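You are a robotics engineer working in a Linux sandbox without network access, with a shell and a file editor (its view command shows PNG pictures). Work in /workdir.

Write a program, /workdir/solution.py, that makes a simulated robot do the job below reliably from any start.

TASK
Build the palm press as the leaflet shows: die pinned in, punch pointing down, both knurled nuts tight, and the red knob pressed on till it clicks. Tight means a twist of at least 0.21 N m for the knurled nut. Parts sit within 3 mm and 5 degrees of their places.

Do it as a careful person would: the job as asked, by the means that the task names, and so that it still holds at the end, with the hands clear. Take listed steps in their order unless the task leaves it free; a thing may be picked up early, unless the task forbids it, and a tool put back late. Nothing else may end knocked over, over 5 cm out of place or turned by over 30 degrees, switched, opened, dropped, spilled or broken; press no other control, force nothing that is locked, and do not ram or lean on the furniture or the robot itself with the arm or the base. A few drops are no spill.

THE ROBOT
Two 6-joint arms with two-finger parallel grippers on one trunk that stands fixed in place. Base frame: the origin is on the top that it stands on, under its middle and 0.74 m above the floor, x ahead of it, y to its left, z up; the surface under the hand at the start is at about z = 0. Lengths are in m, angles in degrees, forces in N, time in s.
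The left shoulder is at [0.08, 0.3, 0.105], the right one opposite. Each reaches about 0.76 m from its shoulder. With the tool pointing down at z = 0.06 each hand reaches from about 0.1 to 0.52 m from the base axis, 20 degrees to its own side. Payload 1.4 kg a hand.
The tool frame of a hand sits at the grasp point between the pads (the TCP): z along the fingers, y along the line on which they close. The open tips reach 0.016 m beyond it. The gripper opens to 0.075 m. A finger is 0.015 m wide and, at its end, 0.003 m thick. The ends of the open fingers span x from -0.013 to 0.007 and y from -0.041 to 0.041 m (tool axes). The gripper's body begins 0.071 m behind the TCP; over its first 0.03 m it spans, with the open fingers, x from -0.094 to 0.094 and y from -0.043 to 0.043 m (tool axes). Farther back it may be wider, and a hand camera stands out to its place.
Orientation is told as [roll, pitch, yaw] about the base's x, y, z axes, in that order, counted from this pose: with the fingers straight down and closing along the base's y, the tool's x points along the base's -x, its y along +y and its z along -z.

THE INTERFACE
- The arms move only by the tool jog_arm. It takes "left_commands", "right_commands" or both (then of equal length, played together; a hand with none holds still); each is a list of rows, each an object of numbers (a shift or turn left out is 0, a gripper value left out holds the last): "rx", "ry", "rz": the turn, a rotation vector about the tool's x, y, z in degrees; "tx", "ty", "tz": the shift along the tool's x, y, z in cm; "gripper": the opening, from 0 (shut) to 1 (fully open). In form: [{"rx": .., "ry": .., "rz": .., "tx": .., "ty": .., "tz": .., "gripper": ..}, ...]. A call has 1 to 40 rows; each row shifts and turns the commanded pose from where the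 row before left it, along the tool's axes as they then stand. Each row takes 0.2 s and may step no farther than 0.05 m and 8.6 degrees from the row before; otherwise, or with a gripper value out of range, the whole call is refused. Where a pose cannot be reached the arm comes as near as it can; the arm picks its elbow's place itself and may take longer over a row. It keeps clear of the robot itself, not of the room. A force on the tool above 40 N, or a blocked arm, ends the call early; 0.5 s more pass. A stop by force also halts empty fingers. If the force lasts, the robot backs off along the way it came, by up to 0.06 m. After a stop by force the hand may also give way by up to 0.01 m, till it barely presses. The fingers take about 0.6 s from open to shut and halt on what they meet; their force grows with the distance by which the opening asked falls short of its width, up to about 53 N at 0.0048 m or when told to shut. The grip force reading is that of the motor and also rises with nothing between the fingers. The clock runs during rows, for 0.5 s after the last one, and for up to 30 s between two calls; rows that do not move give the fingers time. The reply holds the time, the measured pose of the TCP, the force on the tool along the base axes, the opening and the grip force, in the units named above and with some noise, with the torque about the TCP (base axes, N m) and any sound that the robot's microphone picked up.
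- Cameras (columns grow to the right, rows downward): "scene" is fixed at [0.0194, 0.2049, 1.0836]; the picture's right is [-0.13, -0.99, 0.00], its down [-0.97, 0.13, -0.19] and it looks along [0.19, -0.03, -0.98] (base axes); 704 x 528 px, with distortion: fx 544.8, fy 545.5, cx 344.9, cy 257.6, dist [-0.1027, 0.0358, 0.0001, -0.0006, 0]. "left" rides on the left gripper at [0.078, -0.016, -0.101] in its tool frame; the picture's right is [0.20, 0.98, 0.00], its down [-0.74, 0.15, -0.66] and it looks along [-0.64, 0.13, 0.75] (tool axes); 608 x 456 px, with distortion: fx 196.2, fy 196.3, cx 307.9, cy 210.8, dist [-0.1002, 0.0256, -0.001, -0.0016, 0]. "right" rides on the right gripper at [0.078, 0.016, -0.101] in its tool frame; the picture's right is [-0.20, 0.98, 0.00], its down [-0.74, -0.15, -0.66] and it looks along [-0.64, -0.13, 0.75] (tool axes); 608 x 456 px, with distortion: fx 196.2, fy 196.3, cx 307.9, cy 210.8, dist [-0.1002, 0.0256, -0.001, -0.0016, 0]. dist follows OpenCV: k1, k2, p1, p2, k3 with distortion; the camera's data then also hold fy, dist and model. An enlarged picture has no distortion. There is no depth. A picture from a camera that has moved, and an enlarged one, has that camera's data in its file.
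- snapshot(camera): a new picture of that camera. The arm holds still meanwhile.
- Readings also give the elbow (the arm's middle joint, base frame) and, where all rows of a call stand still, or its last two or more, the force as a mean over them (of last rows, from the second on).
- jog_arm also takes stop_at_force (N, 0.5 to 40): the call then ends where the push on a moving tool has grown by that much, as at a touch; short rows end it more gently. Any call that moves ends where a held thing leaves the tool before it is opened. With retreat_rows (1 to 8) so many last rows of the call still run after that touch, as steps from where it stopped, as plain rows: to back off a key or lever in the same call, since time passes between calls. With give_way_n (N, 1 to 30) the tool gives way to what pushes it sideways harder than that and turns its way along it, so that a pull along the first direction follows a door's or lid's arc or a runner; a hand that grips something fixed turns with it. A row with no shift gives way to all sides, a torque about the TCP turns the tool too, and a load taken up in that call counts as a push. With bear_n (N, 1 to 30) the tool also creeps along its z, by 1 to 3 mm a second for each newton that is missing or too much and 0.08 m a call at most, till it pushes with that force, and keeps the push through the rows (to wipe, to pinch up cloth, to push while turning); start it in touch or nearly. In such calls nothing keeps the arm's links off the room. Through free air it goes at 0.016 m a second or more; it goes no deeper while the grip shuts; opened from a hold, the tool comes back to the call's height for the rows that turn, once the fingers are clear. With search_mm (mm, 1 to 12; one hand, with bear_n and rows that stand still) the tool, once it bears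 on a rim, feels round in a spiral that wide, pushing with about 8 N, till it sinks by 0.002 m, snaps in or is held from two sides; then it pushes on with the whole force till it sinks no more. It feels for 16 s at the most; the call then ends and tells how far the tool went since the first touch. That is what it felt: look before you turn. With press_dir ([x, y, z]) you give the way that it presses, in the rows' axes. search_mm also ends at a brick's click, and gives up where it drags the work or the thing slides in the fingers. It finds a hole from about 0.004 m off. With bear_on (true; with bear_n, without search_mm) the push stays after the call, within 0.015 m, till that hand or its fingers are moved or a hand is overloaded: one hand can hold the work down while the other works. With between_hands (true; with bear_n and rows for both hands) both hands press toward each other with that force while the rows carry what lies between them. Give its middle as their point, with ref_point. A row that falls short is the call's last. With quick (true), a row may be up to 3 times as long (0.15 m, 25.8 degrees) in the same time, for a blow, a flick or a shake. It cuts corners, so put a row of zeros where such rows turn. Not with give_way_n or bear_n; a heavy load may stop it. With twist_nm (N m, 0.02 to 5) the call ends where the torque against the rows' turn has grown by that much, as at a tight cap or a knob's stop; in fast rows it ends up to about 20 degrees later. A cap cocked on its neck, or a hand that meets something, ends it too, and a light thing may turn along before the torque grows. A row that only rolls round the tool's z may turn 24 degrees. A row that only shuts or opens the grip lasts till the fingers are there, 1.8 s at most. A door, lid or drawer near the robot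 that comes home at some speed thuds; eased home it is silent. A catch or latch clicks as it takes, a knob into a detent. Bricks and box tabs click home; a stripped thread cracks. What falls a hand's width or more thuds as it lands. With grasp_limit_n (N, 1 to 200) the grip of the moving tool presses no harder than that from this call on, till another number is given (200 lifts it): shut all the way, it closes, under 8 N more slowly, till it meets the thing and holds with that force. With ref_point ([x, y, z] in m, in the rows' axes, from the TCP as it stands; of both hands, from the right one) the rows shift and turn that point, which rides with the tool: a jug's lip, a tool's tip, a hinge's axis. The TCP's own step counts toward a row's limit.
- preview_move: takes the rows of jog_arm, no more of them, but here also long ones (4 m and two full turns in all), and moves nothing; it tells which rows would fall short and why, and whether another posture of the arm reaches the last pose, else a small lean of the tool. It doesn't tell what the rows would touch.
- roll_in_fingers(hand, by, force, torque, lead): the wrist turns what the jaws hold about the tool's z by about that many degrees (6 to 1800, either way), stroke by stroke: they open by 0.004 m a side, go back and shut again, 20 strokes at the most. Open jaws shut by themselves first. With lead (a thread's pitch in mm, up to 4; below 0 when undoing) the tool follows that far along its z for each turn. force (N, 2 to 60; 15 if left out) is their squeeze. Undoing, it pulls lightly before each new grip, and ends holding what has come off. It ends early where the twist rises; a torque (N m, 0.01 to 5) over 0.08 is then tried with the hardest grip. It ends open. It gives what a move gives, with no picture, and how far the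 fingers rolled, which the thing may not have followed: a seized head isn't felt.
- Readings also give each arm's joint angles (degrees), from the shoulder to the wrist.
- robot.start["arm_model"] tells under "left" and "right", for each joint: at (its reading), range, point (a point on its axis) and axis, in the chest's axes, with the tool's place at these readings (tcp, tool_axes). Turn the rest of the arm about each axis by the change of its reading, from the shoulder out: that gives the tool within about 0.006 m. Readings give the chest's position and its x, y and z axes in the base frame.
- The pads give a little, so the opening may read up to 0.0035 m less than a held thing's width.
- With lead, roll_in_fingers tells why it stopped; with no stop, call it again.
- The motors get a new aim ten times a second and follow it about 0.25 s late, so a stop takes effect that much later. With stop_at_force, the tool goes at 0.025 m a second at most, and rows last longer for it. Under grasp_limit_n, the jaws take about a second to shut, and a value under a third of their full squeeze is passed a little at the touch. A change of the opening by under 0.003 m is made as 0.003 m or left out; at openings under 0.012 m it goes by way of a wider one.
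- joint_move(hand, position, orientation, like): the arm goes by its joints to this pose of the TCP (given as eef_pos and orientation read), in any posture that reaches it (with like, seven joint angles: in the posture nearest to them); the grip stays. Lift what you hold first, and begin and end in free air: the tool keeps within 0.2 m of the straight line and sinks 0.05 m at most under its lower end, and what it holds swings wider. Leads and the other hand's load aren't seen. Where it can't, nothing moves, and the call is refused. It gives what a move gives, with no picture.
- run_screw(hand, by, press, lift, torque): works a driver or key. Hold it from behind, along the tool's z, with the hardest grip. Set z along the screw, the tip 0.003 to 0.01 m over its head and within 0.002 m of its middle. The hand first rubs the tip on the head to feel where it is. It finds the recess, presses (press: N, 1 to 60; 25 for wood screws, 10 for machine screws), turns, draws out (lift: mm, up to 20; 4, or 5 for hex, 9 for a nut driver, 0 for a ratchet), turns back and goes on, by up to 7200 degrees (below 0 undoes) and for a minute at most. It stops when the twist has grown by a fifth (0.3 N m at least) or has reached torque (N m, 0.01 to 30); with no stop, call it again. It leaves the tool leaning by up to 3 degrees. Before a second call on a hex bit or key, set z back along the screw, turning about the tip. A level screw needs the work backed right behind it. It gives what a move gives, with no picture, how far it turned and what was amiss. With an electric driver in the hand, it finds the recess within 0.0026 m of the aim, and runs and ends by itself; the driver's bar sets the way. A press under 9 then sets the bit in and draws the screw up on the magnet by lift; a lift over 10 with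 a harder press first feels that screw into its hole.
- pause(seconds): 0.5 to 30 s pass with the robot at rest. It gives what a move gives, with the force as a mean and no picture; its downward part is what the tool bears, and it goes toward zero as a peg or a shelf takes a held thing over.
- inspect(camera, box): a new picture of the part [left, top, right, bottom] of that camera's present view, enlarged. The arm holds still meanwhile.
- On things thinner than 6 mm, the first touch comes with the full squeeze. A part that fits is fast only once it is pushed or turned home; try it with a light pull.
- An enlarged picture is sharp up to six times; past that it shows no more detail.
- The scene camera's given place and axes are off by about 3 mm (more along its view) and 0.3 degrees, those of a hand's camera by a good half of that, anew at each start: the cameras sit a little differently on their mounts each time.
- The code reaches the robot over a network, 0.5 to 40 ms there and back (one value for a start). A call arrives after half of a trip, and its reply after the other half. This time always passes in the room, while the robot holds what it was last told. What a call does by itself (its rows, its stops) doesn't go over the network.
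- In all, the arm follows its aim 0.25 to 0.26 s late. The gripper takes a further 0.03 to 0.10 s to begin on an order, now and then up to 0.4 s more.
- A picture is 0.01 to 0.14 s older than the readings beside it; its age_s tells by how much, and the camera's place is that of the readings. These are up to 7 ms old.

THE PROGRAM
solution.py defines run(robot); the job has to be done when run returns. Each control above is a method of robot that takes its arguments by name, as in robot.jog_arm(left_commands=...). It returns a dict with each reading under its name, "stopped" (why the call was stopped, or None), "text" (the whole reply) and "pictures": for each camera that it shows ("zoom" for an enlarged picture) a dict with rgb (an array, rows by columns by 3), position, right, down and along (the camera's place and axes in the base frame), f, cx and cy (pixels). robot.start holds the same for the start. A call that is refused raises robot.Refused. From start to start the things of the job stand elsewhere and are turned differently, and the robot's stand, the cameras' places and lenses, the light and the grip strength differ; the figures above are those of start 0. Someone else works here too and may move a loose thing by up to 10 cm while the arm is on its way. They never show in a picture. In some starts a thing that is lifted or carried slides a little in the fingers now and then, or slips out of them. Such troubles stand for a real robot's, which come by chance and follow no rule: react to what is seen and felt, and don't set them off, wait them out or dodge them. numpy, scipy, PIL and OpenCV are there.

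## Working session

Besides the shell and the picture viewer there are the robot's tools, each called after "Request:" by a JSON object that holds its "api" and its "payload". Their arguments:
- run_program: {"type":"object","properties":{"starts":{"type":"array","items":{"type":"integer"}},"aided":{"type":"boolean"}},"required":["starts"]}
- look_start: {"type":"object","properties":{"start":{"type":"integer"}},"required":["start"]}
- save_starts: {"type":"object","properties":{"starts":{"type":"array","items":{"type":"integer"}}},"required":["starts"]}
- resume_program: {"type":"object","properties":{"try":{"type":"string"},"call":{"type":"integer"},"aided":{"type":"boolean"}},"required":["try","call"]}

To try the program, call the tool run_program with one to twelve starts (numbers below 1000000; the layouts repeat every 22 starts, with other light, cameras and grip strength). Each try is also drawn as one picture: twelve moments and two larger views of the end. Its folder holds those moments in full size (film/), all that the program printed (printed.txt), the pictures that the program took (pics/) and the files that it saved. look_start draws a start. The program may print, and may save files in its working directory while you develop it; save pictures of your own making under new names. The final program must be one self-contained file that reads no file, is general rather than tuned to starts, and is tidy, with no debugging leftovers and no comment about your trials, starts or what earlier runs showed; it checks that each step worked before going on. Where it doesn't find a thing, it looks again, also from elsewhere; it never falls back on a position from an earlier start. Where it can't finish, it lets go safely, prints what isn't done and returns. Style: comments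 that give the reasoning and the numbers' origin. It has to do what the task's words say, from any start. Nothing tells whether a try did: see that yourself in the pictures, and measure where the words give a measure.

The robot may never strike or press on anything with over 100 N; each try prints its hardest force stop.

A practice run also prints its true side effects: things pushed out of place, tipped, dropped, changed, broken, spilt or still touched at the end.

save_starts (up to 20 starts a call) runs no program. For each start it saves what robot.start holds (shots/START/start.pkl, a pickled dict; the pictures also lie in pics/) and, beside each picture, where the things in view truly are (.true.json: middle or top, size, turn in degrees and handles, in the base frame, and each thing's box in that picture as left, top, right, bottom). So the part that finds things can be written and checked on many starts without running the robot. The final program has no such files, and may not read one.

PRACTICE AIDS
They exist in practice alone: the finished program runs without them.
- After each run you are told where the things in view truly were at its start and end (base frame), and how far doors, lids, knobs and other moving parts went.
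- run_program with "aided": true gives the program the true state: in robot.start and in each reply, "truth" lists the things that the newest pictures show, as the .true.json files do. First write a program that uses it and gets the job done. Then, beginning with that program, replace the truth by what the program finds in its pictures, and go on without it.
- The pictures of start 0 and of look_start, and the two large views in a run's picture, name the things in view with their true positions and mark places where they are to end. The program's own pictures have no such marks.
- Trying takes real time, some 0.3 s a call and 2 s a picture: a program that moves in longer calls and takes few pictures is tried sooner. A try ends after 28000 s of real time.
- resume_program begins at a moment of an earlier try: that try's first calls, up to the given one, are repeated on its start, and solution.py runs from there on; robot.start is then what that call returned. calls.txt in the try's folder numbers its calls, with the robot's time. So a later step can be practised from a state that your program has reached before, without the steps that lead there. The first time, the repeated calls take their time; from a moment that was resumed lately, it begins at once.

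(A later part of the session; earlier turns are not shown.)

```bash
cd /workdir/dev; cat src/45_hand.py src/50_table.py
```

```text
# ---------------------------------------------------------------- the hand's shape (tool frame)
# From the robot's description, with the wedge of the fingers measured in pictures of the hand.

TIP_DEPTH = 16 * MM


def finger(sign):
    """One finger, in two convex pieces, with its pad in the plane y = 0."""
    def piece(*profile):
        return Wedge([(x, sign * y, z) for x, z in profile
                      for y in (0, np.interp(z, (-48, 0, 16), (26, 8, 3)))])
    return [piece((7, 16), (-7, 16), (-46, -30), (-62, -48), (-62, -64), (7, -64), (7, -48)),
            piece((-46, -30), (-96, -52), (-96, -64), (-46, -64), (-46, -48))]


FINGERS = {sign: finger(sign) for sign in (1, -1)}
FINGER_SKIN = {sign: surface_points(pieces) for sign, pieces in FINGERS.items()}
HAND_BODY = [Box((-96, 8), (-43, 43), (-88, -64)), Box((-96, -70), (-15, 15), (-110, -88)),
             Cylinder(58, (-140, -88), at=(-44, 0))]


def camera_mount(side):
    y = -16 * MIRROR[side]
    return [Box((63, 96), (y - 14, y + 14), (-122, -88)),
            Wedge([(x, middle + dy, z + dz) for x, middle, z in ((-15, 0, -120), (78, y, -110))
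                   for dy in (-5, 5) for dz in (-5, 5)])]


BODY_SKIN = {side: surface_points(HAND_BODY + camera_mount(side), 7 * MM) for side in MIRROR}
LINK_RADIUS = 0.045


def hand_skin(side, gap):
    return np.vstack([FINGER_SKIN[sign] + [0, sign * gap / 2, 0] for sign in FINGERS]
                     + [BODY_SKIN[side]])


def link_points(joints):
    """Centres of the balls that stand for the upper arm, the forearm and the wrist."""
    share = np.linspace(0, 1, 7)[:, None]
    return np.concatenate([joints[:, k, None] + share * (joints[:, k + 1] - joints[:, k])[:, None]
                           for k in range(3)], axis=1)


# ---------------------------------------------------------------- cameras and arms

class Camera:
    def __init__(self, robot, name):
        self.robot, self.name = robot, name
        self.lens = Picture(robot.start["pictures"][name])
        self.grey = table_colour(self.lens)

    def place(self, picture):
        """Give the picture the best known pose of the camera."""
        picture.grey, picture.hiders = self.grey, []
        return picture

    def view(self):
        """The camera's whole field as it is now, without taking a picture."""
        return self.place(self.lens)

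    def snapshot(self):
        return self.place(Picture(self.robot.snapshot(camera=self.name)["pictures"][self.name]))

    def enlarge(self, low, high):
        """The part of the field between two pixels, but enlarged no more than the sharp six times."""
        size = self.lens.size
        half = np.minimum(np.maximum((high - low) / 2, size / 12), size / 2)
        middle = np.clip((low + high) / 2, half, size - half)
        box = [int(v) for v in np.r_[middle - half, middle + half]]
        return self.place(Picture(self.robot.inspect(camera=self.name, box=box)["pictures"]["zoom"]))

    def look(self, points, border=8):
        """An enlarged picture of these points and `border` pixels round them."""
        pixels = np.clip(self.view().project(points), 0, self.lens.size)
        return self.enlarge(pixels.min(0) - border, pixels.max(0) + border)


class Arm(Camera):
    """One arm with its hand and camera. Poses here are true poses, not readings."""

    def __init__(self, robot, side):
        super().__init__(robot, side)
        self.side, self.sounds, self.shunned = side, [], []
        self.held, self.grip, self.width = None, None, 0.0    # a part, its pose in the tool's frame
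        self.take_readings(robot.start)
        self.command = read_pose(robot.start, side)
        self.error = ArmError(side, inv(self.command) @ self.lens.read)
        self.fix = np.eye(4)    # what the last picture showed beyond self.error, good near here
        # Friction: a joint moves only once its command leads it by bias +- slack. These are
        # first guesses; both are learnt from each free move.
        self.bias, self.slack = np.zeros(6), np.array([0.3, 0.55, 0.45, 0.6, 0.45, 0.4]) * DEG

    def take_readings(self, reply):
        self.reply = reply
        self.sounds += re.findall(r"\w+", " ".join(re.findall(r"heard:(.*)", reply.get("text", ""))))
        self.q = inverse(self.side, read_pose(reply, self.side))[0]
        self.opening = reply[self.side + "_finger_gap"]

    @property
    def pose(self):
        return self.fix @ self.error.tool(self.q)[0]

    @property
    def load(self):
        """Points of the held part, in the tool's frame."""
        return None if self.held is None else apply(self.grip, self.held.kind.skin)

    @property
    def holding(self):
        """The pads give, so the opening reads up to 3.5 mm less than the part's width."""
        return -5 * MM < self.opening - self.width < 2 * MM

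    def lifting(self, q, force):
        """How far the commands have to lead the joints q to lift the held part with this force."""
        heights = (forward(self.side, q + 1e-4 * np.eye(7, 6))[0] @ self.grip)[:, 2, 3]
        return force * (heights[:6] - heights[6]) / 1e-4 / STIFFNESS

    def bearing(self, q):
        """The lead that the held part's weight takes."""
        return self.lifting(q, self.held.kind.weight) if self.held else np.zeros(6)

    @property
    def lead(self):
        return inverse(self.side, self.command)[0] - self.q - self.bearing(self.q)

    @property
    def push(self):
        """How far below the hand it is commanded, less its sag; the arm gives about 0.85 N a mm."""
        unloaded = forward(self.side, self.q + self.bias + self.bearing(self.q))[0][0]
        return unloaded[2, 3] - self.command[2, 3]

    def height_over(self, T):
        """How far the held part is above the pose T."""
        return (self.pose @ self.grip)[2, 3] - T[2, 3]

    def joints(self, T):
        return self.error.joints(inv(self.fix) @ T)

    def view(self, tool=None):
        """The camera's whole field, with the tool as it stands or at this pose."""
        return self.place(self.lens, tool)

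    def place(self, picture, tool=None):
        tool = self.pose if tool is None else tool
        picture.T, picture.grey = tool @ self.error.seat(), self.grey
        picture.hiders = [(HAND_BODY, tool)] + [
            (pieces, tool @ shift(y=sign * (self.opening / 2 - MM))) for sign, pieces in FINGERS.items()]
        return picture

    def send(self, aims, gaps=None, **options):
        """Command these joint angles, one row each. Returns why the robot stopped, if it did."""
        rows, now = [], self.command
        aims = np.clip(aims, JOINT_LOW + 0.5 * DEG, JOINT_HIGH - 0.5 * DEG)
        for k, T in enumerate(forward(self.side, aims)[0]):
            step = inv(now) @ T
            pieces = int(max(norm(step[:3, 3]) / 0.048, norm(turn_of(step[:3, :3])) / (8.4 * DEG))) + 1
            for piece in range(pieces):
                goal = nudged(now, between(now, T) / (pieces - piece))
                step, now = inv(now) @ goal, goal
                numbers = np.r_[step[:3, 3] * 100, turn_of(step[:3, :3]) / DEG]
                row = dict(zip(("tx", "ty", "tz", "rx", "ry", "rz"), map(float, numbers)))
                if gaps is not None:
                    row["gripper"] = float(np.clip(gaps[k] / FULL_GAP, 0, 1))
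                rows.append((row, goal))
        for first in range(0, len(rows), 40):
            batch = rows[first:first + 40]
            self.take_readings(self.robot.jog_arm(
                **{self.side + "_commands": [row for row, _ in batch]}, **options))
            self.command = batch[-1][1]
            if why := self.reply["stopped"]:
                self.command = read_pose(self.reply, self.side)
                return why
            if "out of reach" in self.reply["text"]:
                self.go_slack()
                return "out of reach"
        return None

    def with_lead(self, path, free=True):
        """Commands that take the joints along `path` in spite of their friction."""
        q, lead, aims = self.q, self.lead, []
        for goal in path:
            way = np.where(np.abs(goal - q) > 0.04 * DEG, goal - q, 0)
            sense, beyond = np.sign(way), (lead - self.bias) * np.sign(way)
            # A joint that already pushes the right way keeps its lead, so that errors add up
            # till it moves. One that turns back takes up most of its slack, but not all.
            pushing = (beyond > 0.6 * self.slack) & ((np.abs(way) < 1.5 * DEG) | (not free))
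            taken_up = np.where(np.abs(way) < 0.5 * DEG, 0.6, 0.85) * self.slack
            lead = np.where((sense == 0) | pushing, lead, self.bias + sense * taken_up)
            q = q + way
            aims.append(q + lead + self.bearing(q))
        return np.array(aims)

    def follow(self, path, gaps=None, free=True):
        """Move through rows of joint angles; `free` says that the hand touches nothing."""
        path = np.atleast_2d(path)
        if joint_room(path).min() < 0:
            raise Trouble(f"the {self.side} arm cannot reach there")
        before = np.vstack([self.q, path])[max(0, len(path) - 3)]
        # The arm needs two still rows more than a call gives it to come fully to rest.
        rows = [*range(len(path)), -1, -1]
        why = self.send(self.with_lead(path, free)[rows], None if gaps is None else gaps[rows])
        if why:
            raise Trouble(f"the {self.side} arm stopped: {why}")
        if free:
            moved = np.abs(self.q - before) > 0.25 * DEG
            sense = np.sign(self.q - before)
            surprise = np.where(moved, self.lead - self.bias - sense * self.slack, 0)
            surprise = np.clip(surprise, -DEG, DEG)
            self.bias += 0.4 * surprise
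            self.slack = np.clip(self.slack + 0.1 * sense * surprise, 0.1 * DEG, 1.5 * DEG)

    def line(self, T, step=12 * MM, gap=None, free=True):
        """Move the tool straight to T."""
        start = self.pose
        way = between(start, T)
        n = int(max(norm(way[:3]) / step, norm(way[3:]) / (5 * DEG))) + 1
        path = self.joints([nudged(start, way * (k + 1) / n) for k in range(n)])
        self.follow(path, None if gap is None else np.full(n, gap), free)

    def settle(self, T, within, points=((0, 0, 0),)):
        """Nudge the joints till these points of the tool lie within so much of their places.

        Friction leaves each nudge about 0.6 mm off at random, but the arm stays where it stops.
        An arm that is still 4 mm off after two nudges is up against something.
        """
        for nudge in range(8):
            off = np.linalg.norm((apply(self.pose, points) - apply(T, points)) * [1, 1, 0.6], axis=1).max()
            if off < within:
                return
            if off > 4 * MM and nudge >= 2 and np.abs(self.lead - self.bias).max() > 2 * DEG:
                raise Trouble(f"the {self.side} hand is held {off / MM:.0f} mm off its aim")
            self.follow(self.joints(T))

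    def set_gap(self, gap, speed=10 * MM):
        """Move the fingers by at most `speed` a row, with the arm still."""
        n = int(abs(gap - self.opening) / speed) + 1
        gaps = np.r_[np.linspace(self.opening, gap, n + 1)[1:], gap]
        self.send(np.tile(inverse(self.side, self.command), (n + 1, 1)), gaps)

    def go_slack(self):
        """Command the pose that the hand has: it stops pushing, and the command is known again."""
        self.command = read_pose(self.reply, self.side)
        # Right at the robot's own body this is refused; it is asked again once the hand is clear.
        with contextlib.suppress(self.robot.Refused):
            self.take_readings(self.robot.joint_move(
                hand=self.side, position=self.reply[self.side + "_eef_pos"],
                orientation=self.reply[self.side + "_orientation"],
                like=self.reply[self.side + "_joint angles"]))

    def feel_for_hole(self):
        """With the held part on a rim: the robot's spiral search, pressing straight down."""
        self.go_slack()
        self.take_readings(self.robot.jog_arm(
            **{self.side + "_commands": [{}] * 3}, bear_n=8, search_mm=4,
            press_dir=[float(v) for v in -self.pose[2, :3]]))
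        self.go_slack()


# ---------------------------------------------------------------- keeping clear of things

ROOMY = 30 * MM     # clearances are told up to this much
# The camera mast leans back from its foot at the origin; each arm stands on a foot of its own.
MAST = [Thing(Kind("mast foot", [Cylinder(110, (0, 45)), Cylinder(75, (0, 130))]), np.eye(4)),
        Thing(Kind("mast", [Cylinder(60, (0, 700))]), pose(ry(-15 * DEG), (0, 0, 0.08)))]
ARM_FOOT = Kind("arm foot", [Cylinder(90, (0, 140))])
# The robot lets no hand come nearer to either foot than this (mapped with preview_move).
KEPT_OUT = [Thing(Kind("kept out", [Capsule(44, 71, 38), Capsule(67, 0, 115)]), shift(*foot[:2]))
            for foot in ARM_BASE.values()]
# The table stands in a corner; its walls and its left edge are counted from the press base.
WALLS = [Kind("far wall", [Box((440, 540), (-740, 900), (0, 900))]),
         Kind("right wall", [Box((-700, 540), (-740, -640), (0, 900))])]
LEFT_EDGE = 0.63
LIFTED = np.array([-12, 75, 82, 90]) * DEG      # joints 2 to 5: hand drawn in, 0.3 m high
PARKED = np.r_[-25 * DEG, LIFTED, 0]            # and swung to the arm's own side
ARM_LINK = Kind("arm link", [Cylinder(2 * LINK_RADIUS / MM, (-30, 290))])
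WHOLE_HAND = Kind("hand", [Box((-96, 96), (-45, 45), (-125, 16)), Cylinder(80, (-260, -125), at=(-44, 0))])


def nearest(points, things, cap=ROOMY):
    """For each row of points (rows by points by 3), the least distance to any of the things."""
    least = np.full(len(points), cap)
    low, high = points.min(1) - cap, points.max(1) + cap
    for thing in things:
        corners = thing.corners
        rows = np.flatnonzero(((low < corners.max(0)) & (high > corners.min(0))).all(1))
        if len(rows):
            row, column = np.nonzero(((points[rows] > corners.min(0) - cap)
                                      & (points[rows] < corners.max(0) + cap)).all(2))
            if len(row):
                np.minimum.at(least, rows[row], thing.distance(points[rows[row], column]))
    return least


def carried(tools, points):
    """Points of the tool's frame, for each of the tool poses."""
    return points @ tools[:, :3, :3].transpose(0, 2, 1) + tools[:, None, :3, 3]


class Table:
    """What is known to stand on the table, and both arms."""

    def __init__(self, robot):
        self.arms = [Arm(robot, side) for side in MIRROR]
        self.scene = Camera(robot, "scene")
        self.things, self.base = [], None
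        self.astray = set()     # kinds of which one may lie any way up, or on the plate of the press
        self.disproved = []     # finds that did not hold from close by
        self.random = np.random.default_rng(0)

    def other(self, arm):
        return self.arms[arm is self.arms[0]]

    def best(self, kind):
        """The likeliest things of a kind, as many as the job has of it."""
        return sorted((thing for thing in self.things if thing.kind is kind),
                      key=lambda thing: -thing.score - 2 * thing.built)[:kind.count]

    def standing(self, *but):
        """The things that no hand holds."""
        return [thing for thing in self.things
                if thing not in but and all(thing is not arm.held for arm in self.arms)]

    def lose(self, thing, near):
        """Forget a part that has fallen or tipped near this point, which is returned."""
        self.things.remove(thing)
        self.astray.add(thing.kind)
        return near

    def floor(self, points):
        """The height of what lies under these points: the table, or the plate of the press."""
        if self.base is None:
            return np.zeros(np.shape(points)[:-1])
        plate = BASE.solids[0]
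        inside = (np.abs(apply(inv(self.base.T), points)[..., :2]) < plate.high[:2]).all(-1)
        return inside * plate.high[2]

    def bodies(self, arm, q=None):
        """An arm's foot, links and hand, as things to keep clear of or to look past."""
        q = arm.q if q is None else q
        joints = forward(arm.side, q)[1][0] + arm.error.terms[10:13]
        ways = np.diff(joints[:3], axis=0)
        return [Thing(ARM_FOOT, pose(at=(ARM_BASE[arm.side] + arm.error.terms[10:13]) * [1, 1, 0])),
                *(Thing(ARM_LINK, pose(tipping(way), start)) for way, start in zip(ways, joints)),
                Thing(WHOLE_HAND, arm.error.tool(q)[0])]

    def clearance(self, arm, q, gap, things, load=None, floor=True):
        """For rows of joint angles: how far the arm, and a load (tool-frame points), keep clear.

        The other arm counts as parked, since it is before this one travels.
        """
        q = np.atleast_2d(q)
        read, joints = forward(arm.side, q)
        skin = hand_skin(arm.side, gap)
        points = carried(arm.fix @ arm.error.tool(q), skin if load is None else np.vstack([skin, load]))
        around = things + MAST + self.bodies(self.other(arm), PARKED)
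        least = np.minimum(nearest(points, around + self.bodies(arm)[:1]), nearest(carried(read, skin), KEPT_OUT))
        if floor:
            least = np.minimum(least, points[..., 2].min(1))
        links = link_points(joints) + arm.error.terms[10:13]
        least = np.minimum(least, nearest(links, around, ROOMY + LINK_RADIUS) - LINK_RADIUS)
        # The hand against its own upper arm.
        upper = links[:, :7, None] - points[:, None, ::8]
        return np.minimum(least, np.linalg.norm(upper, axis=3).min((1, 2)) - LINK_RADIUS)

    def route(self, arm, goal, gap):
        """Rows of joint angles from here to `goal` that keep 20 mm clear, less only at the ends."""
        things, load = self.standing() + self.bodies(self.other(arm)), arm.load
        ends = self.clearance(arm, [arm.q, goal], gap, things, load)
        # Detours go toward the lifted posture, and at random if that is not enough.
        lifted = [np.r_[q[0], LIFTED, q[5]] for q in (arm.q, goal)]
        for attempt in range(150):
            share = (0, 0.15, 0.3, 0.5, 0.75, 1)[attempt] if attempt < 6 else self.random.uniform(0, 1, (2, 6))
            stops = np.array([arm.q, goal]) + share * (np.array(lifted) - [arm.q, goal])
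            if attempt >= 6:
                stops += self.random.normal(0, 15 * DEG * attempt / 150, (2, 6))
            if attempt and joint_room(stops).min() < 3 * DEG:
                continue
            path = rows_through(arm.side, np.vstack([arm.q, stops, goal]))
            places = forward(arm.side, np.vstack([arm.q, path]))[0][:, :3, 3]
            gone = np.cumsum(np.linalg.norm(np.diff(places, axis=0), axis=1))
            need = np.minimum(ends[0] + 0.2 * gone, ends[1] + 0.2 * (gone[-1] - gone)) - 3 * MM
            if (self.clearance(arm, path, gap, things, load) > np.minimum(need, 20 * MM)).all():
                return path
        raise Trouble(f"no free way for the {arm.side} arm")

    def move(self, arm, q, gap=None):
        arm.fix = np.eye(4)
        path = self.route(arm, q, max(arm.opening, gap or 0))
        arm.follow(path, None if gap is None else np.full(len(path), gap))

    def park(self, arm):
        if np.abs(arm.q - PARKED).max() > 5 * DEG:
            self.move(arm, PARKED)

    def travel(self, arm, q, gap=None):
        """Take the arm to joint angles q through free air; an empty hand sets its gap on the way."""
        self.park(self.other(arm))
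        self.move(arm, q, gap)

    def withdraw(self, arm):
        """Go straight up till the hand and its load are 15 mm clear, or as far as the arm gets."""
        path = arm.joints([raised(arm.pose, height) for height in np.arange(8, 170, 8) * MM])
        path = path[np.cumprod(joint_room(path) > 0.5 * DEG) > 0]
        if len(path):
            room = self.clearance(arm, path, arm.opening, self.standing(), arm.load)
            enough = room >= min(15 * MM, room.max())
            arm.follow(path[:enough.argmax() + 1], free=False)


def rows_through(side, stops):
    """Joint angles along straight pieces between stops: 25 mm or 7 degrees a row, eased at the ends."""
    fine = np.vstack([np.linspace(a, b, 20) for a, b in zip(stops, stops[1:])])
    T = forward(side, fine)[0]
    moves = np.linalg.norm(np.diff(T[:, :3, 3], axis=0), axis=1) / (25 * MM)
    turns = np.linalg.norm(turn_of(T[1:, :3, :3] @ T[:-1, :3, :3].transpose(0, 2, 1)), axis=1) / (7 * DEG)
    gone = np.r_[0, np.cumsum(np.maximum(moves, turns) + 1e-9)]
    n = int(gone[-1]) + 3
    pace = np.cumsum(np.minimum(np.minimum(np.arange(n) + 1, n - np.arange(n)) / 2.5, 1))
    return np.column_stack([np.interp(pace / pace[-1] * gone[-1], gone, joint) for joint in fine.T])
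```

```bash
cd /workdir/dev; cat src/55_finding.py src/60_survey.py
```

```text
# ---------------------------------------------------------------- finding things on the table

CELL = 2 * MM
TABLE_TOP = np.moveaxis(np.mgrid[-0.06:0.68:CELL, -0.68:0.62:CELL, 0.01:0.011], 0, -1)[:, :, 0]
# A thing's score is the sum of two shares: of its paint and edges, and of the edges that fit within
# a pixel. From LIKELY on it is kept, and from SURE on it needs no second look.
LIKELY, SURE = 1.0, 1.27


def among_things(table, camera, picture, *but):
    """Tell the picture what stands in its view: the things known for sure and the robot itself."""
    things = [thing for thing in table.standing(*but) if thing.score > SURE] + MAST
    for arm in table.arms:
        things += table.bodies(arm)[:1] if arm is camera else table.bodies(arm, PARKED)
        if arm.held and arm.held not in but:
            things.append(Thing(arm.held.kind, arm.pose @ arm.grip))
    picture.hiders = picture.hiders + [(thing.kind.solids, thing.T) for thing in things]
    return picture


def from_arms(points):
    """How far points of the table lie from the nearer arm's foot."""
    return np.min([np.linalg.norm(points[..., :2] - foot[:2], axis=-1) for foot in ARM_BASE.values()], axis=0)


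def guesses(table, view, patch, kinds, whole):
    """Each way in which one of the kinds could lie so that its paint, or the `whole`, makes this patch."""
    pixel, area = view.project(patch.mean(0)), len(patch) * CELL ** 2
    for kind in kinds:
        # Parts are laid out upright, but for the ram plate, which tips off its narrow punch.
        rests = kind.rests if kind in table.astray or kind is RAM else kind.rests[:1]
        floors = (0, PLATE_TOP * MM) if kind in table.astray else (0,)
        for (number, rest), floor in itertools.product(enumerate(rests), floors):
            still = kind.round and abs(rest[2, 2]) > 0.99
            half = any(abs((rest @ alike @ inv(rest))[2, 2] - 1) < 0.01 for alike in kind.alike[1:])
            for yaw in (0,) if still else range(0, 180 if half else 360, 12):
                T = raised(spin(yaw * DEG) @ rest, floor)
                shape = apply(T, kind.corners if whole else kind.painted)
                middle = (shape.min(0) + shape.max(0)) / 2
                move = view.on_level(pixel, middle[2])[0] - middle
                shadow = view.on_level(view.project(shape + move), patch[:, 2].mean())[:, :2]
                # Part of it may be hidden, or it may run together with a neighbour.
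                if (0.3 < area / cv2.contourArea(cv2.convexHull(np.float32(shadow))) < 3
                        and (kind not in PARTS or from_arms(move) < 0.6 and abs(table.floor(move) - floor) < MM)):
                    yield number > 0, Thing(kind, pose(at=move) @ T)


def doubt_of(T, across, yaw):
    """The covariance of a lying thing's pose; height and lean are open where it is propped up."""
    propped = np.abs(T[2, :3]).max() < np.cos(3 * DEG)
    return spread(across, 4, 5, yaw) if propped else spread(across, 1, 0.5, yaw)


def in_view(picture, kind, T):
    """1 if three quarters of the thing show. A few edges of a hidden thing may fit by chance."""
    return min(picture.shows(apply(T, kind.skin)).mean() / 0.75, 1)


def best_guess(picture, options, slide, tries=2):
    """The option that the picture bears out best, after each has been slid and fitted; or None."""
    clues, slid, fitted = {}, [], []
    for thing in options:
        kind = thing.kind
        if kind not in clues:
            clues[kind] = Clues(picture, thing.middle, kind.radius / 25)
        slid.append((*clues[kind].slide(kind, thing.T, slide), kind))
    slid.sort(key=lambda result: -result[0])
    slid = sorted(((merit * in_view(picture, kind, T), T, kind) for merit, T, kind in slid[:20]),
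                  key=lambda result: -result[0])
    for kind in clues:
        for merit, T, _ in [result for result in slid if result[2] is kind][:tries]:
            if merit > max(0.25, 0.7 * slid[0][0]):
                T = clues[kind].slide(kind, T, 4 * MM)[1]
                reaches = np.array([4, 3, 2, 1.2]) / clues[kind].scale
                T, agreement, _ = fit(kind.solids, T, [picture], doubt_of(T, 6, 6),
                                      [*np.maximum(reaches, 3), 3, 2], kind.middle)
                score = (clues[kind].match(kind, T, 1)[0] + agreement) * in_view(picture, kind, T)
                fitted.append(Thing(kind, T, float(score)))
    if options: note("guess", picture, *((lambda t: (t.kind, t.T))(max(fitted, key=lambda t: t.score)) if fitted else ()), n=len(options), best=sorted([(round(t.score, 2), t.kind.name) for t in fitted])[::-1][:3], at=options[0].middle)
    return max(fitted, key=lambda thing: thing.score, default=None)


def suspicion(table, thing):
    """What to take off a find's score where chance fits are common."""
    # The white margin of the leaflet, with its printed lines, looks like a pale part on its side.
    at_leaflet = thing.kind.paint == "pale" and lean_of(thing.T) > 20 * DEG and any(
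        leaflet.distance(thing.skin).min() < 8 * MM for leaflet in table.best(LEAFLET))
    again = any(other.kind is thing.kind and norm(other.middle - thing.middle) < 20 * MM for other in table.disproved)
    return 0.4 * at_leaflet + 0.25 * again


def admit(table, thing):
    """Take a find into the list of things, unless a better one takes the same room."""
    if thing is None or thing.score < LIKELY:
        return False
    rivals = [other for other in table.standing() if other.overlaps(thing)]
    if any(rival.score >= thing.score or rival.built or rival is table.base for rival in rivals):
        return False
    table.things = [other for other in table.things if other not in rivals] + [thing]
    return True


def find_leaflet(table, picture):
    """Try the leaflet all over the far table: bright paper, a green panel, darker table round it."""
    bright = ramp(picture.smooth.sum(2) / picture.grey.sum(), 1.2, 1.6)
    green = paints(picture.smooth, picture.grey, 40)["green"]
    rest = LEAFLET.rests[0]
    paper = np.array([(0, y, z) for y in range(-200, 201, 50) for z in (6, 95, 140, 230, 285)])
    panel = np.array([(0, y, z) for y in (-168, -140, -100, -73) for z in (19, 48, 76)])
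    around = np.array([(0, y, -14) for y in range(-200, 201, 50)] + [(0, y, z) for y in (222, -222) for z in (10, 30)])
    places = np.mgrid[0.4:0.66:0.008, -0.4:0.4:0.01, 0:1].reshape(3, -1).T
    best = 0, None
    for yaw in np.arange(-30, 31, 3) * DEG:
        merit = 0
        for points, image in ((paper, bright), (panel, green), (around, 1 - bright)):
            pixels = picture.project(apply(spin(yaw) @ rest, points * MM) + places[:, None])
            merit += cv2.remap(image, np.float32(pixels), None, cv2.INTER_LINEAR, borderValue=0.3).mean(1) / 3
        best = max(best, (merit.max(), pose(rz(yaw), places[merit.argmax()]) @ rest), key=lambda pair: pair[0])
    known = table.best(LEAFLET)
    note("leaflet", merit=best[0], at=apply(best[1], LEAFLET.middle), yaw=yaw_of(best[1]) / DEG)
    if 2 * best[0] > (known[0].score if known else 1.44):
        T = fit(LEAFLET.solids, best[1], [picture], spread(6, 0.5, 0.5, 2), (6, 4, 3, 2), LEAFLET.middle)[0]
        note("leaflet", picture, LEAFLET, T, at=apply(T, LEAFLET.middle))
        table.things = [thing for thing in table.things if thing not in known] + [Thing(LEAFLET, T, 2 * best[0])]


def identify(table, camera, wide, paint, patch, kinds):
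    """What makes this patch of paint, if anything known does. Upright things are tried first."""
    if paint is None:
        kinds = [kind for kind in lacking(table, kinds) if kind in table.astray]
    options = list(guesses(table, wide, patch, [kind for kind in kinds if paint in (kind.paint, None)], paint is None))
    if not options:
        return None
    points = np.vstack([patch[::5], *(thing.corners for _, thing in options)])
    picture = among_things(table, camera, camera.look(points))
    keep_patch(picture, paint or "blot", patch)
    slide, best = 0.8 * np.linalg.norm(patch - patch.mean(0), axis=1).max() + 4 * MM, None
    for tipped in (False, True):
        found = best_guess(picture, [thing for other, thing in options if other == tipped], slide, 2 + 2 * tipped)
        if found:
            found.score -= suspicion(table, found)
        if found and (best is None or found.score > best.score + 0.1):
            best = found
        if best and best.score > SURE + 0.15 and best.kind not in table.astray:
            break
    return best


def find_rod(table, camera, block):
    """The rod is hard to see by its paint, so try it in each of the block's two holes."""
    options = [Thing(ROD, block.T @ shift(x * MM, 0, 6 * MM)) for x in (26.5, -26.5)]
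    if all(in_view(camera.view(), ROD, rod.T) == 1 for rod in options):
        picture = among_things(table, camera, camera.look(np.vstack([rod.corners for rod in options])), block)
        picture.hiders.append(([Box((-50, 50), (-25, 25), (0, 21))], block.T))
        admit(table, best_guess(picture, options, 3 * MM))


def survey(table, camera, kinds=LOOSE):
    """Add the things that show in this camera's view. Returns the places that were not made out."""
    wide = among_things(table, camera, camera.snapshot())
    keep_patch(wide, None, None)
    # What has fallen may lie on the plate of the press as well, so that is searched just over its top.
    ground = TABLE_TOP.copy()
    thorough = table.astray & set(lacking(table, kinds))
    if thorough:
        ground[table.floor(ground) > 0, 2] = (PLATE_TOP + 1) * MM
    pixels = wide.project(ground).astype(np.float32)
    # A hand's camera judges nothing from a view that is flatter than 30 degrees.
    rays = ground - wide.eye
    framed = (((pixels > 2) & (pixels < wide.size - 3)).all(2) & (rays @ wide.T[:3, 2] > 0)
              & (np.linalg.norm(rays[..., :2], axis=2) < (2.5 if camera is table.scene else 1.75) * wide.eye[2]))
    if table.base:
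        framed &= ground[..., 1] < table.base.T[1, 3] + LEFT_EDGE
    image = cv2.remap(wide.rgb, pixels, None, cv2.INTER_LINEAR, borderMode=cv2.BORDER_REPLICATE)
    image, unsure = cv2.blur(np.float32(image), (2, 2)), []
    masks = paints(image, wide.grey, 70 * MM / CELL)
    if thorough:
        # Paint does not show a white part in sunlight, or the dark rod.
        masks[None] = blots(image, 50 * MM / CELL)
    for paint, sure in masks.items():
        left, changed = (sure > 0.5) & framed & ((paint != "green") | (table.floor(ground) == 0)), True
        for _ in range(12):
            if changed:
                covered = left.copy()
                covered[left] = ~wide.shows(ground[left])
                left &= cv2.dilate(np.uint8(covered), np.ones((5, 5), np.uint8)) == 0
                # Slivers along known things go; holes and shadows within one thing are bridged.
                left = cv2.morphologyEx(np.uint8(left), cv2.MORPH_OPEN, np.ones((3, 3), np.uint8)) > 0
                labels = cv2.connectedComponents(cv2.dilate(np.uint8(left), np.ones((3, 3), np.uint8)))[1]
            patch = left & (labels == np.bincount(labels[left], minlength=1).argmax())
            if patch.sum() < 15:
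                break
            found = identify(table, camera, wide, paint, ground[patch], kinds)
            changed = admit(table, found)
            if changed:
                wide.hiders.append((found.kind.solids, found.T))
            else:
                left &= ~patch
            if found and 0.6 < found.score < SURE:
                unsure.append(np.r_[found.middle[:2], table.floor(found.middle) + 12 * MM])
    for block in table.best(BLOCK) if ROD in lacking(table, kinds) else ():
        find_rod(table, camera, block)
    return unsure


def lacking(table, kinds):
    """Those of the kinds of which not every one has been seen for sure."""
    return [kind for kind in kinds if sum(thing.score > SURE for thing in table.best(kind)) < kind.count]


def lookouts(table):
    """Postures with the hand about 0.2 m high and bent down as far as it goes."""
    for arm, swing, (shoulder, elbow), roll in itertools.product(
            table.arms, range(-105, 106, 15), ((-25, 106), (10, 70)), (-100, -50, 0, 50, 100)):
        yield arm, np.array([swing, shoulder, elbow, 84, 90, roll]) * DEG


def well_seen(table, arm, q, spots):
    """Which spots of the table the hand's camera sees steeply and near enough from joint angles q."""
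    view = among_things(table, arm, arm.view(arm.error.tool(q)[0]))
    rays = spots - view.eye
    near = np.linalg.norm(rays[:, :2], axis=1) < 1.5 * view.eye[2]
    near[near] = view.shows(spots[near], 25) & view.shows(spots[near] + 30 * MM * UP, 25)
    return near


def look_over(table, kinds, centre=(0.25, 0), radius=1.0):
    """Survey the table round this point, from lookout after lookout, till these kinds are found."""
    spots = TABLE_TOP[5::20, 5::20].reshape(-1, 3)
    spots = spots + np.outer(table.floor(spots) + 2 * MM, UP)
    spots = spots[(np.linalg.norm(spots[:, :2] - centre[:2], axis=1) < radius)
                  & (from_arms(spots) < 0.56) & (from_arms(spots) > 0.06)
                  & (spots[:, 1] < table.base.T[1, 3] + LEFT_EDGE)]
    options = [(arm, q + table.random.normal(0, 1.5 * DEG, 6) * [3, 1, 1, 0, 0, 3])
               for arm, q in lookouts(table) if arm.held is None]
    least, doubted = max(len(spots) // 100, 1), []
    for _ in range(12):
        sure = [thing for thing in table.standing() if thing.score > SURE]
        spots = spots[nearest(spots[:, None], sure + MAST) > 10 * MM]
        if not lacking(table, kinds) or not len(spots):
            break
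        seen = [well_seen(table, arm, q, spots).sum() for arm, q in options]
        for k in np.argsort(seen)[::-1]:
            arm, q = options[k]
            if table.clearance(arm, q, FULL_GAP, table.standing())[0] > 25 * MM:
                break
        if seen[k] < least:
            break
        del options[k]
        table.travel(arm, q, FULL_GAP)
        unsure = survey(table, arm)
        note("lookout", side=arm.side, q=str(np.round(q / DEG)), gain=int(seen[k]), of=len(spots), lack=[k.name for k in lacking(table, kinds)])
        spots = spots[~well_seen(table, arm, q, spots)]
        # What was not made out gets a second look, from elsewhere.
        for place in unsure:
            if sum(norm(place - other) < 30 * MM for other in doubted) < 2:
                doubted.append(place)
                spots = np.vstack([spots, np.tile(place, (8, 1))])
    if not lacking(table, PARTS):
        table.things = [thing for thing in table.things if thing in table.best(thing.kind)]


# ---------------------------------------------------------------- learning the arms' errors

def locate_camera(table, pictures, starts, covariance, reaches):
    """Fit the base from each start; returns the camera's true pose, the agreement and the covariance."""
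    picture = pictures[0]
    seen, agreement, covariance = max(
        (fit(BASE.solids, start, pictures, covariance, reaches, apply(inv(start), picture.eye))
         for start in starts), key=lambda result: result[1])
    camera = table.base.T @ inv(seen) @ picture.T
    for each in pictures: note("base", each, BASE, seen, ag=agreement, moved=between(picture.T, camera))
    return camera, agreement, covariance


def learn_from_base(table, arm, loose):
    """One sighting for the arm's error model; `loose` while the camera may be several degrees off."""
    picture = arm.look(table.base.corners, 25 if loose else 10)
    base = table.base.T
    starts = [base]
    if loose:
        clues = Clues(picture, base[:3, 3], 2.5 * MM)
        for _ in range(2):
            middle = picture.project(base[:3, 3])
            old, new = picture.rays([middle, middle + clues.match(BASE, base, 20)[1]])
            swing = turn(np.cross(old, new) / norm(old) / norm(new))
            base = pose(swing, picture.eye - swing @ picture.eye) @ base
        starts = [nudged(base, np.r_[0, 0, 0, new / norm(new) * roll * DEG]) for roll in (0, -4, 4)]
    camera, agreement, covariance = locate_camera(
        table, [picture], starts, spread(20, 20, 5, 5) if loose else spread(5, 5, 1.5, 1.5),
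        (20, 14, 10, 8, 5, 4, 3, 2) if loose else (10, 6, 4, 3, 2))
    if agreement > 0.55:
        arm.error.learn(arm.q, camera, covariance)
    return agreement > 0.55


def views_of_base(table, arm):
    """Postures that differ in every joint and from which the hand's camera sees the base."""
    toward = np.arctan2(*(table.base.T[:3, 3] - ARM_BASE[arm.side])[1::-1])
    # Heading (from the line to the base), tilt, the tool's distance from the base, its height.
    for heading, tilt, back, height in ((0, 25, 60, 230), (-45, 30, 40, 240), (-85, 15, 0, 220),
                                        (-20, 45, 100, 220), (20, 20, 130, 210), (50, 35, 40, 230),
                                        (90, 15, 30, 215), (10, 25, -10, 215)):
        heading = toward + heading * DEG
        at = table.base.T[:3, 3] + rz(heading) @ [-back * MM, 0, height * MM]
        # The wrist bends only so far: lean the hand outward till the arm reaches the pose.
        poses = [nudged(hand(at, heading, tilt * DEG), np.r_[0, 0, 0, rz(toward) @ [0, -lean * DEG, 0]])
                 for lean in range(0, 40, 5)]
        q = arm.error.joints(poses)
        q = q[joint_room(q) > 4 * DEG][:1]
        if len(q) and table.clearance(arm, q, FULL_GAP, table.standing())[0] > 25 * MM:
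            yield q[0]


def calibrate(table, arm):
    learnt = 0
    for q in views_of_base(table, arm):
        table.travel(arm, q)
        learnt += learn_from_base(table, arm, loose=learnt < 3)
    if learnt < 4:
        raise Trouble(f"the {arm.side} hand's camera does not make out the press base")


def find_base(table, camera):
    """Look for the base with this camera; a hand first turns to the middle of the table."""
    for arm in table.arms:
        table.park(arm)
    if camera in table.arms:
        table.travel(camera, np.r_[50 * DEG, LIFTED, 0])
    table.things = []
    survey(table, camera, [BASE])
    if not table.things:
        raise Trouble("the press base is not in view")
    T = table.best(BASE)[0].T
    table.base = Thing(BASE, shift(*T[:2, 3]) @ spin(yaw_of(T)))
    table.things = [table.base]


def set_up(table):
    """Find the base, learn both arms' errors from it, and look the table over."""
    for camera in (table.scene, *table.arms):
        try:
            find_base(table, camera)
            for arm in table.arms:
                arm.error.forget()
                calibrate(table, arm)
                if arm is table.arms[0]:
                    # The arm knows better than that first view where on the table the base is.
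                    table.base.T = arm.error.recentre() @ table.base.T
                table.travel(arm, np.r_[35 * DEG, LIFTED, 0])
                find_leaflet(table, arm.snapshot())
            table.things += [Thing(wall, shift(*table.base.T[:2, 3])) for wall in WALLS]
            return look_over(table, [*PARTS, BLOCK, REST])
        except Trouble as trouble:
            last = trouble
    raise last
```

```bash
cd /workdir/dev; sed -n 1,300p src/70_handling.py
```

```text
# ---------------------------------------------------------------- choosing a grip

SPARE_GAP = 14 * MM     # the fingers open this much wider than the part to go round it
SQUEEZE = 8 * MM        # this much narrower to hold it; the full force comes from 4.8 mm on
LET_GO = 5 * MM         # and this much to let go of it in the press
LIFT = 45 * MM          # a part goes straight up so far: over its neighbours, the rod out of its block
# The table lets the hand lean about 40 degrees to its back and 50 to the camera's side.
ANY_TILT = (-44, -37, -30, -20, -10, 0, 10, 20, 30, 40, 47, 54)


class Grip:
    """The tool's pose in a part's frame, and the width that the fingers close on."""

    def __init__(self, T, width, liking=1.0, key=None, slant=(0, 0, 0)):
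        self.T, self.width, self.liking, self.key, self.slant = T, width, liking, key, slant

    def over(self, T, height):
        """The tool's pose on its way down to the part at T; `slant` is that way's in the part's frame."""
        return pose(at=height * (UP + T[:3, :3] @ self.slant)) @ T @ self.T


def closing_axes(kind, T, axis):
    """The directions, level or nearly, in which the fingers can close along this axis of a part at T."""
    if kind.round and not axis[2]:
        if abs(T[2, 2]) > 0.98:
            return [T[:3, :3] @ rz(angle * DEG) @ axis for angle in range(0, 360, 15)]
        across = np.cross(T[:3, 2], UP)
        return [across / norm(across), -across / norm(across)]
    return [T[:3, :3] @ axis * sense for sense in (1, -1) if abs(T[2, :3] @ axis) < 0.35]


def grips_on(kind, T, tilts, floor):
    """Ways to take a part that lies at T: pads level, fingers down or leaning along the pads."""
    floor = max(floor, apply(T, kind.corners)[:, 2].min())
    for number, (point, axis, width, below, liking) in enumerate(kind.grips):
        pinch = apply(T, point)
        for (way, closing), tilt in itertools.product(enumerate(closing_axes(kind, T, axis)), np.array(tilts) * DEG):
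            rot = hand(pinch, np.arctan2(-closing[0], closing[1]), tilt)[:3, :3]
            rot = turn(np.cross(rot[:, 1], closing)) @ rot
            by_socket = kind is RAM and number == BY_SOCKET
            if by_socket:
                # The socket is only 8 mm long, so the tips' leading corner goes right up to the plate.
                if rot[:, 2] @ T[:3, 2] > -0.6:
                    continue
                pad = np.array([-7 * MM * np.sign(rot[:, 0] @ T[:3, 2]), 0, TIP_DEPTH])
            else:
                # The lowest corner of the 14 mm wide tips stays 2.5 mm over the table. Where that
                # leaves too little of the pads on a low part, the pinch moves toward that corner.
                drop = min(below, pinch[2] - floor - 2.5 * MM) - 7 * MM * abs(np.sin(tilt))
                depth = max(TIP_DEPTH - drop / np.cos(tilt), 0)
                aside = min(max(depth - 14 * MM, 0) / max(np.tan(abs(tilt)), 0.1), 5 * MM) * np.sign(tilt)
                pad = np.array([aside, 0, min(depth, 14 * MM)])
            grip = inv(T) @ pose(rot, pinch - rot @ pad)
            # Grips that differ only by a turn of a round part serve alike at the other end.
            key = (number, *np.round(grip[2] * [20, 20, 20, 500]), round(norm(grip[:2, 3]) * 500),
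                   0 if kind.round else way)
            # Grips near 15 degrees give the camera its best view of the part in the fingers,
            # and a ram plate that stands upright is safer held by its plate.
            liked = liking * (1 - 0.25 * abs(tilt - 15 * DEG)) * (0.1 if by_socket and T[2, 2] > 0.9 else 1)
            yield Grip(grip, width, liked, key, 0.5 * UP * by_socket)


class Seat:
    """A part's place in the press: its pose T there, and how it gets there.

    entries: heights over T at which it meets something that it has to slip over or into, the
    first one first; marks: the points of the part that meet it; slides: it may be let go on the
    way down, once the post comes near the palm; flat: 0 to 1, the merit left to a hand that leans
    over 50 degrees there, which is low for parts that are better stood up on the table first.
    """

    def __init__(self, table, kind, x, y, z, entries, marks=((0, 0, 0),), slides=False, hover=12, flat=0.1):
        self.kind, self.T = kind, table.base.T @ shift(x * MM, y * MM, z * MM)
        self.entries, self.marks, self.slides = np.array(entries) * MM, np.array(marks) * MM, slides
        self.hover, self.flat = self.entries[0] + hover * MM, flat

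    def poses(self):
        turns = [spin(angle * DEG) for angle in range(0, 360, 15)] if self.kind.round else [np.eye(4)]
        return [self.T @ turned @ alike for turned in turns for alike in self.kind.alike]


def comfort(q):
    """0 to 1: room to the joints' ends, and distance from the wrist's singular sideways posture."""
    room = np.minimum(joint_room(q), 75 * DEG - np.abs(np.nan_to_num(q[..., 4]) - np.pi / 2)).min(-1)
    return ramp(room, 1.5 * DEG, 8.5 * DEG)


def joints_above(arm, tools, heights):
    """Joint angles for each tool pose raised by each of the heights."""
    raised_tools = np.repeat(np.array(tools)[:, None], len(heights), axis=1)
    raised_tools[..., 2, 3] += heights
    return arm.error.joints(raised_tools).reshape(len(tools), len(heights), 6)


def pick_merit(table, arm, thing, T, grip, q):
    """0 to 1 for a pick with joint angles q (from the grip up); 0 where the hand has no room."""
    gap = min(grip.width + SPARE_GAP, FULL_GAP)
    room = table.clearance(arm, q, gap, table.standing(thing), floor=False).min()
    skin = apply(grip.T, hand_skin(arm.side, gap))
    itself = Thing(thing.kind, np.eye(4)).distance(skin).min()
    room = min(room, apply(T @ grip.T, BODY_SKIN[arm.side])[:, 2].min())
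    clear = room > 2 * MM and itself > 1 * MM and apply(T, skin)[:, 2].min() > 1.5 * MM
    return min(room / (15 * MM), 1) if clear else 0


def plan_seating(table, arm, seat, grip, thing, planned=()):
    """The best of the seat's equal poses for this grip: (merit, pose, height to let go at)."""
    poses = [T for T in [*planned, *seat.poses()] if (T @ grip.T)[2, 2] < 0.1]
    if not poses:
        return 0, None, None
    heights = np.linspace(0, seat.hover, int(seat.hover / (6 * MM)) + 2)
    q = joints_above(arm, [T @ grip.T for T in poses], heights[[0, -1]])
    if seat.kind is NUT:
        # There has to be room for a quarter turn clockwise.
        q = np.hstack([q, joints_above(arm, [T @ spin(-90 * DEG) @ grip.T for T in poses], [0])])
    # The nearer arm is the stiffer and the more exact one.
    merits = (comfort(q) * (1 - 0.3 * np.abs(np.nan_to_num(q[:, 0, 5])) / np.pi)
              * (1.25 - norm(seat.T[:2, 3] - ARM_BASE[arm.side][:2])))
    merits *= np.interp([np.arccos(-(T @ grip.T)[2, 2] * 0.999) / DEG for T in poses], (42, 50), (1, seat.flat))
    best = 0, None, None
    for k in np.argsort(-merits)[:8]:
        if merits[k] <= best[0]:
            break
        path = joints_above(arm, [poses[k] @ grip.T], heights)[0]
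        room = table.clearance(arm, np.nan_to_num(path), grip.width + LET_GO, table.standing(thing))
        lowest = 0
        if seat.slides:
            lowest = 1 + max(np.flatnonzero(room < 5 * MM), default=-1)
            if lowest >= len(heights) or heights[lowest] > 60 * MM:
                continue
        least = room[lowest:].min()
        merit = merits[k] * np.interp(least, (-1 * MM, 0, 5 * MM), (0, 0.5, 1)) * (1 - 3 * heights[lowest])
        if merit > best[0]:
            best = merit, poses[k], heights[lowest]
    return best


def reachable_grips(table, thing, T, tilts):
    """(merit, arm, grip, joint path) for each grip on the part at T that an arm reaches; best first."""
    options, grips = [], list(grips_on(thing.kind, T, tilts, table.floor(apply(T, thing.kind.middle))))
    for arm in table.arms if grips else ():
        paths = arm.error.joints([grip.over(T, height) for grip in grips
                                  for height in np.linspace(0, LIFT, 4)]).reshape(-1, 4, 6)
        for grip, path, ease in zip(grips, paths, comfort(paths)):
            if ease > 0:
                liking = grip.liking * (1 - 0.1 * abs(path[0, 5]) / np.pi)
                liking *= 0.1 ** sum(np.abs(path[0] - q).max() < 20 * DEG for q in arm.shunned)
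                options.append((ease * liking, arm, grip, path))
    return sorted(options, key=lambda option: -option[0])


class Plan:
    """Which arm takes a part by which grip, the pose it goes to, and how far over it it is let go."""

    def __init__(self, merit=0.0, arm=None, grip=None, goal=None, release=0.0):
        self.merit, self.arm, self.grip, self.goal, self.release = merit, arm, grip, goal, release


def tipped(kind, T):
    """How far a part is from upright; lying on a face that it is gripped by counts as worse."""
    on_grip_face = not kind.round and abs(T[2, :3] @ kind.grips[0][1]) > 0.7
    return min(lean_of(T @ alike) for alike in kind.alike) + 45 * DEG * on_grip_face


def plan_direct(table, thing, T, seat, seatings):
    """The best way from pose T on the table straight to the seat; `seatings` saves work between calls."""
    best = Plan()
    tilts = ANY_TILT if tipped(thing.kind, T) > 30 * DEG else range(-10, 41, 10)
    for merit, arm, grip, path in reachable_grips(table, thing, T, tilts):
        if merit <= best.merit:
            break
        if (arm, grip.key) not in seatings:
            seatings[arm, grip.key] = grip, plan_seating(table, arm, seat, grip, thing)
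        like, (seating, goal, release) = seatings[arm, grip.key]
        if merit * seating > best.merit:
            merit *= seating * pick_merit(table, arm, thing, T, grip, path)
            if merit > best.merit:
                best = Plan(merit, arm, grip, goal @ spin(yaw_of(like.T @ inv(grip.T)) * thing.kind.round), release)
    return best


def free_spots(table, thing):
    """Places on the table with room for the part and a hand, well apart, the roomiest first."""
    spots = np.mgrid[0.14:0.43:0.02, -0.5:0.51:0.02, 0.01:0.02].reshape(3, -1).T
    room = nearest(spots[:, None], table.standing(thing) + MAST + KEPT_OUT, 0.2) - thing.kind.radius
    merit = np.minimum(room, 0.06) - 0.3 * np.abs(from_arms(spots) - 0.28) - 0.03 * np.abs(spots[:, 1])
    chosen = []
    for k in np.argsort(-merit):
        if room[k] > 10 * MM and all(norm(spots[k] - other) > 0.06 for other in chosen):
            chosen.append(spots[k])
    return chosen[:12]


def ways_to_set_down(arm, kind, T, grip):
    """Poses over the origin that a turn about the closing axis brings the part into.

    Yields (merit, the rest, the pose to let go at). Where the hand would meet the table first, the
    part is let go a little short of its rest or a few millimetres over it, and settles by itself.
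    """
    closing, skin = grip.T[:3, 1], apply(grip.T, hand_skin(arm.side, grip.width + LET_GO))
    ups = [(rest @ alike)[2, :3] for rest, alike in itertools.product(kind.rests, kind.alike)]
    if kind.round and abs(closing[2]) < 0.5:
        ups = [np.cross(closing, UP) * side * norm(up[:2]) + up[2] * UP for up in ups for side in (1, -1)]
    elif kind.round:
        ups = [T[2, :3]]
    for k, up in enumerate(ups):
        if abs(up @ closing) > 0.1 or any(up @ earlier > 0.99 for earlier in ups[:k]):
            continue
        rot, options = tipping(T[:3, :3] @ up).T @ T[:3, :3], []
        for short in (0, 8, -8, 16, -16):
            goal = kind.resting(rot @ turn(closing * short * DEG))
            drop = max(3 * MM - apply(goal, skin)[:, 2].min(), 0)
            options.append((1 - abs(short) / 40 - drop / (20 * MM), kind.resting(rot), raised(goal, drop)))
        merit, rest, goal = max(options, key=lambda option: option[0])
        # The pin and the rod stand on a few millimetres, so they are not stood up from lying.
        stood_up = kind in (PIN, ROD) and up[2] > 0.9 and T[2, 2] < 0.9
        if merit > 0.2 and (goal @ grip.T)[2, 2] < -0.5 and not stood_up:
            yield merit, rest, goal


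def placings(spots):
    return [shift(*spot[:2]) @ spin(yaw * DEG) for spot in spots for yaw in range(0, 360, 30)]


def plan_relay(table, thing, seat, seatings):
    """A place and pose on the table from which the part can be seated, or else stands more upright."""
    kind, best, tried = thing.kind, Plan(), {}
    places, now = placings(free_spots(table, thing)), tipped(kind, thing.T)
    options = []
    for merit, arm, grip, path in reachable_grips(table, thing, thing.T, ANY_TILT):
        if len(options) > 150:
            break
        merit *= pick_merit(table, arm, thing, thing.T, grip, path)
        for ease, rest, goal in ways_to_set_down(arm, kind, thing.T, grip) if merit and places else ():
            if tipped(kind, rest) < now + 15 * DEG:
                options.append((merit * ease, arm, grip, rest, goal))
    for merit, arm, grip, rest, goal in sorted(options, key=lambda option: -option[0]):
        # Without a way on to the seat, a move is still worth something if it rights the part,
        # and a little if it only gives the fingers more room.
        anyway = 0.1 if tipped(kind, rest) < now - 35 * DEG else 0.002
        q = joints_above(arm, [place @ goal @ grip.T for place in places], np.linspace(0, LIFT, 4))
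        merits, looked = merit * comfort(q) * np.linspace(1, 0.9, len(q)), 0
        for k in np.argsort(-merits):
            if merits[k] * (1 if len(tried) < 40 else anyway) <= best.merit or looked >= 6:
                break
            value = merits[k] * pick_merit(table, arm, thing, places[k] @ goal, grip, q[k])
            if value > best.merit:
                name, looked = tuple(np.round((places[k] @ rest)[:3].ravel(), 2)), looked + 1
                if name not in tried and len(tried) < 40:
                    tried[name] = plan_direct(table, thing, places[k] @ rest, seat, seatings).merit
                value *= max(min(tried.get(name, 0) / 0.5, 1), anyway)
                if value > best.merit:
                    best = Plan(value, arm, grip, places[k] @ goal)
                if value > 0.7 * merit:
                    return best
    return best


# ---------------------------------------------------------------- picking up

class NotThere(Trouble):
    """A thing is not where it was taken to be."""

    def __init__(self, text, thing):
        super().__init__(text)
        self.thing = thing


def lookalikes(kind, T):
    """What a part seen from afar may turn out to be, itself included."""
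    if kind in (COLLAR, SPRING) and abs(T[2, 2]) > 0.9:
        # From straight above the two look alike; a view from close by shows their heights.
        return [Thing(twin, shift(*T[:2, 3])) for twin in (COLLAR, SPRING)]
    if kind is RAM and lean_of(T) > 5 * DEG:
        # The plate shows from afar, but hardly on which side its dark punch is.
        along = shift(*apply(T, kind.middle)[:2]) @ spin(heading_of(T))
        return [Thing(RAM, T), *(Thing(RAM, along @ spin(yaw) @ rest) for rest in RAM.rests for yaw in (0, np.pi))]
    return []


def measure_lying(table, arm, thing, covariance, slide):
    """Measure a part from the hand that is about to take it; returns the new covariance."""
    kind = thing.kind
    picture = among_things(table, arm, arm.look(thing.corners, 6 + slide / MM), thing)
    merit, T = Clues(picture, thing.middle, kind.radius / 25).slide(kind, thing.T, slide)
    T, agreement, covariance = fit(kind.solids, T, [picture], covariance, (10, 7, 5, 3, 3, 2), kind.middle)
    note("lying", picture, kind, T, merit=merit, ag=agreement, moved=between(thing.T, T), at=apply(T, kind.middle))
    best = best_guess(picture, lookalikes(kind, T), 10 * MM, 13) if slide > 10 * MM else None
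    if best and best.score > LIKELY and (best.kind is not kind or kind is RAM and best.T[:3, 2] @ T[:3, 2] < 0.98):
        thing.kind, thing.T, thing.score = best.kind, best.T, best.score
        raise Trouble(f"from close by it is a {best.kind.name} that leans {lean_of(best.T) / DEG:.0f} degrees")
    if merit + agreement < 0.85:
        raise NotThere(f"the {kind.name} is not where it was seen", thing)
    thing.T = T
    return covariance


def measure_held(table, arm):
```

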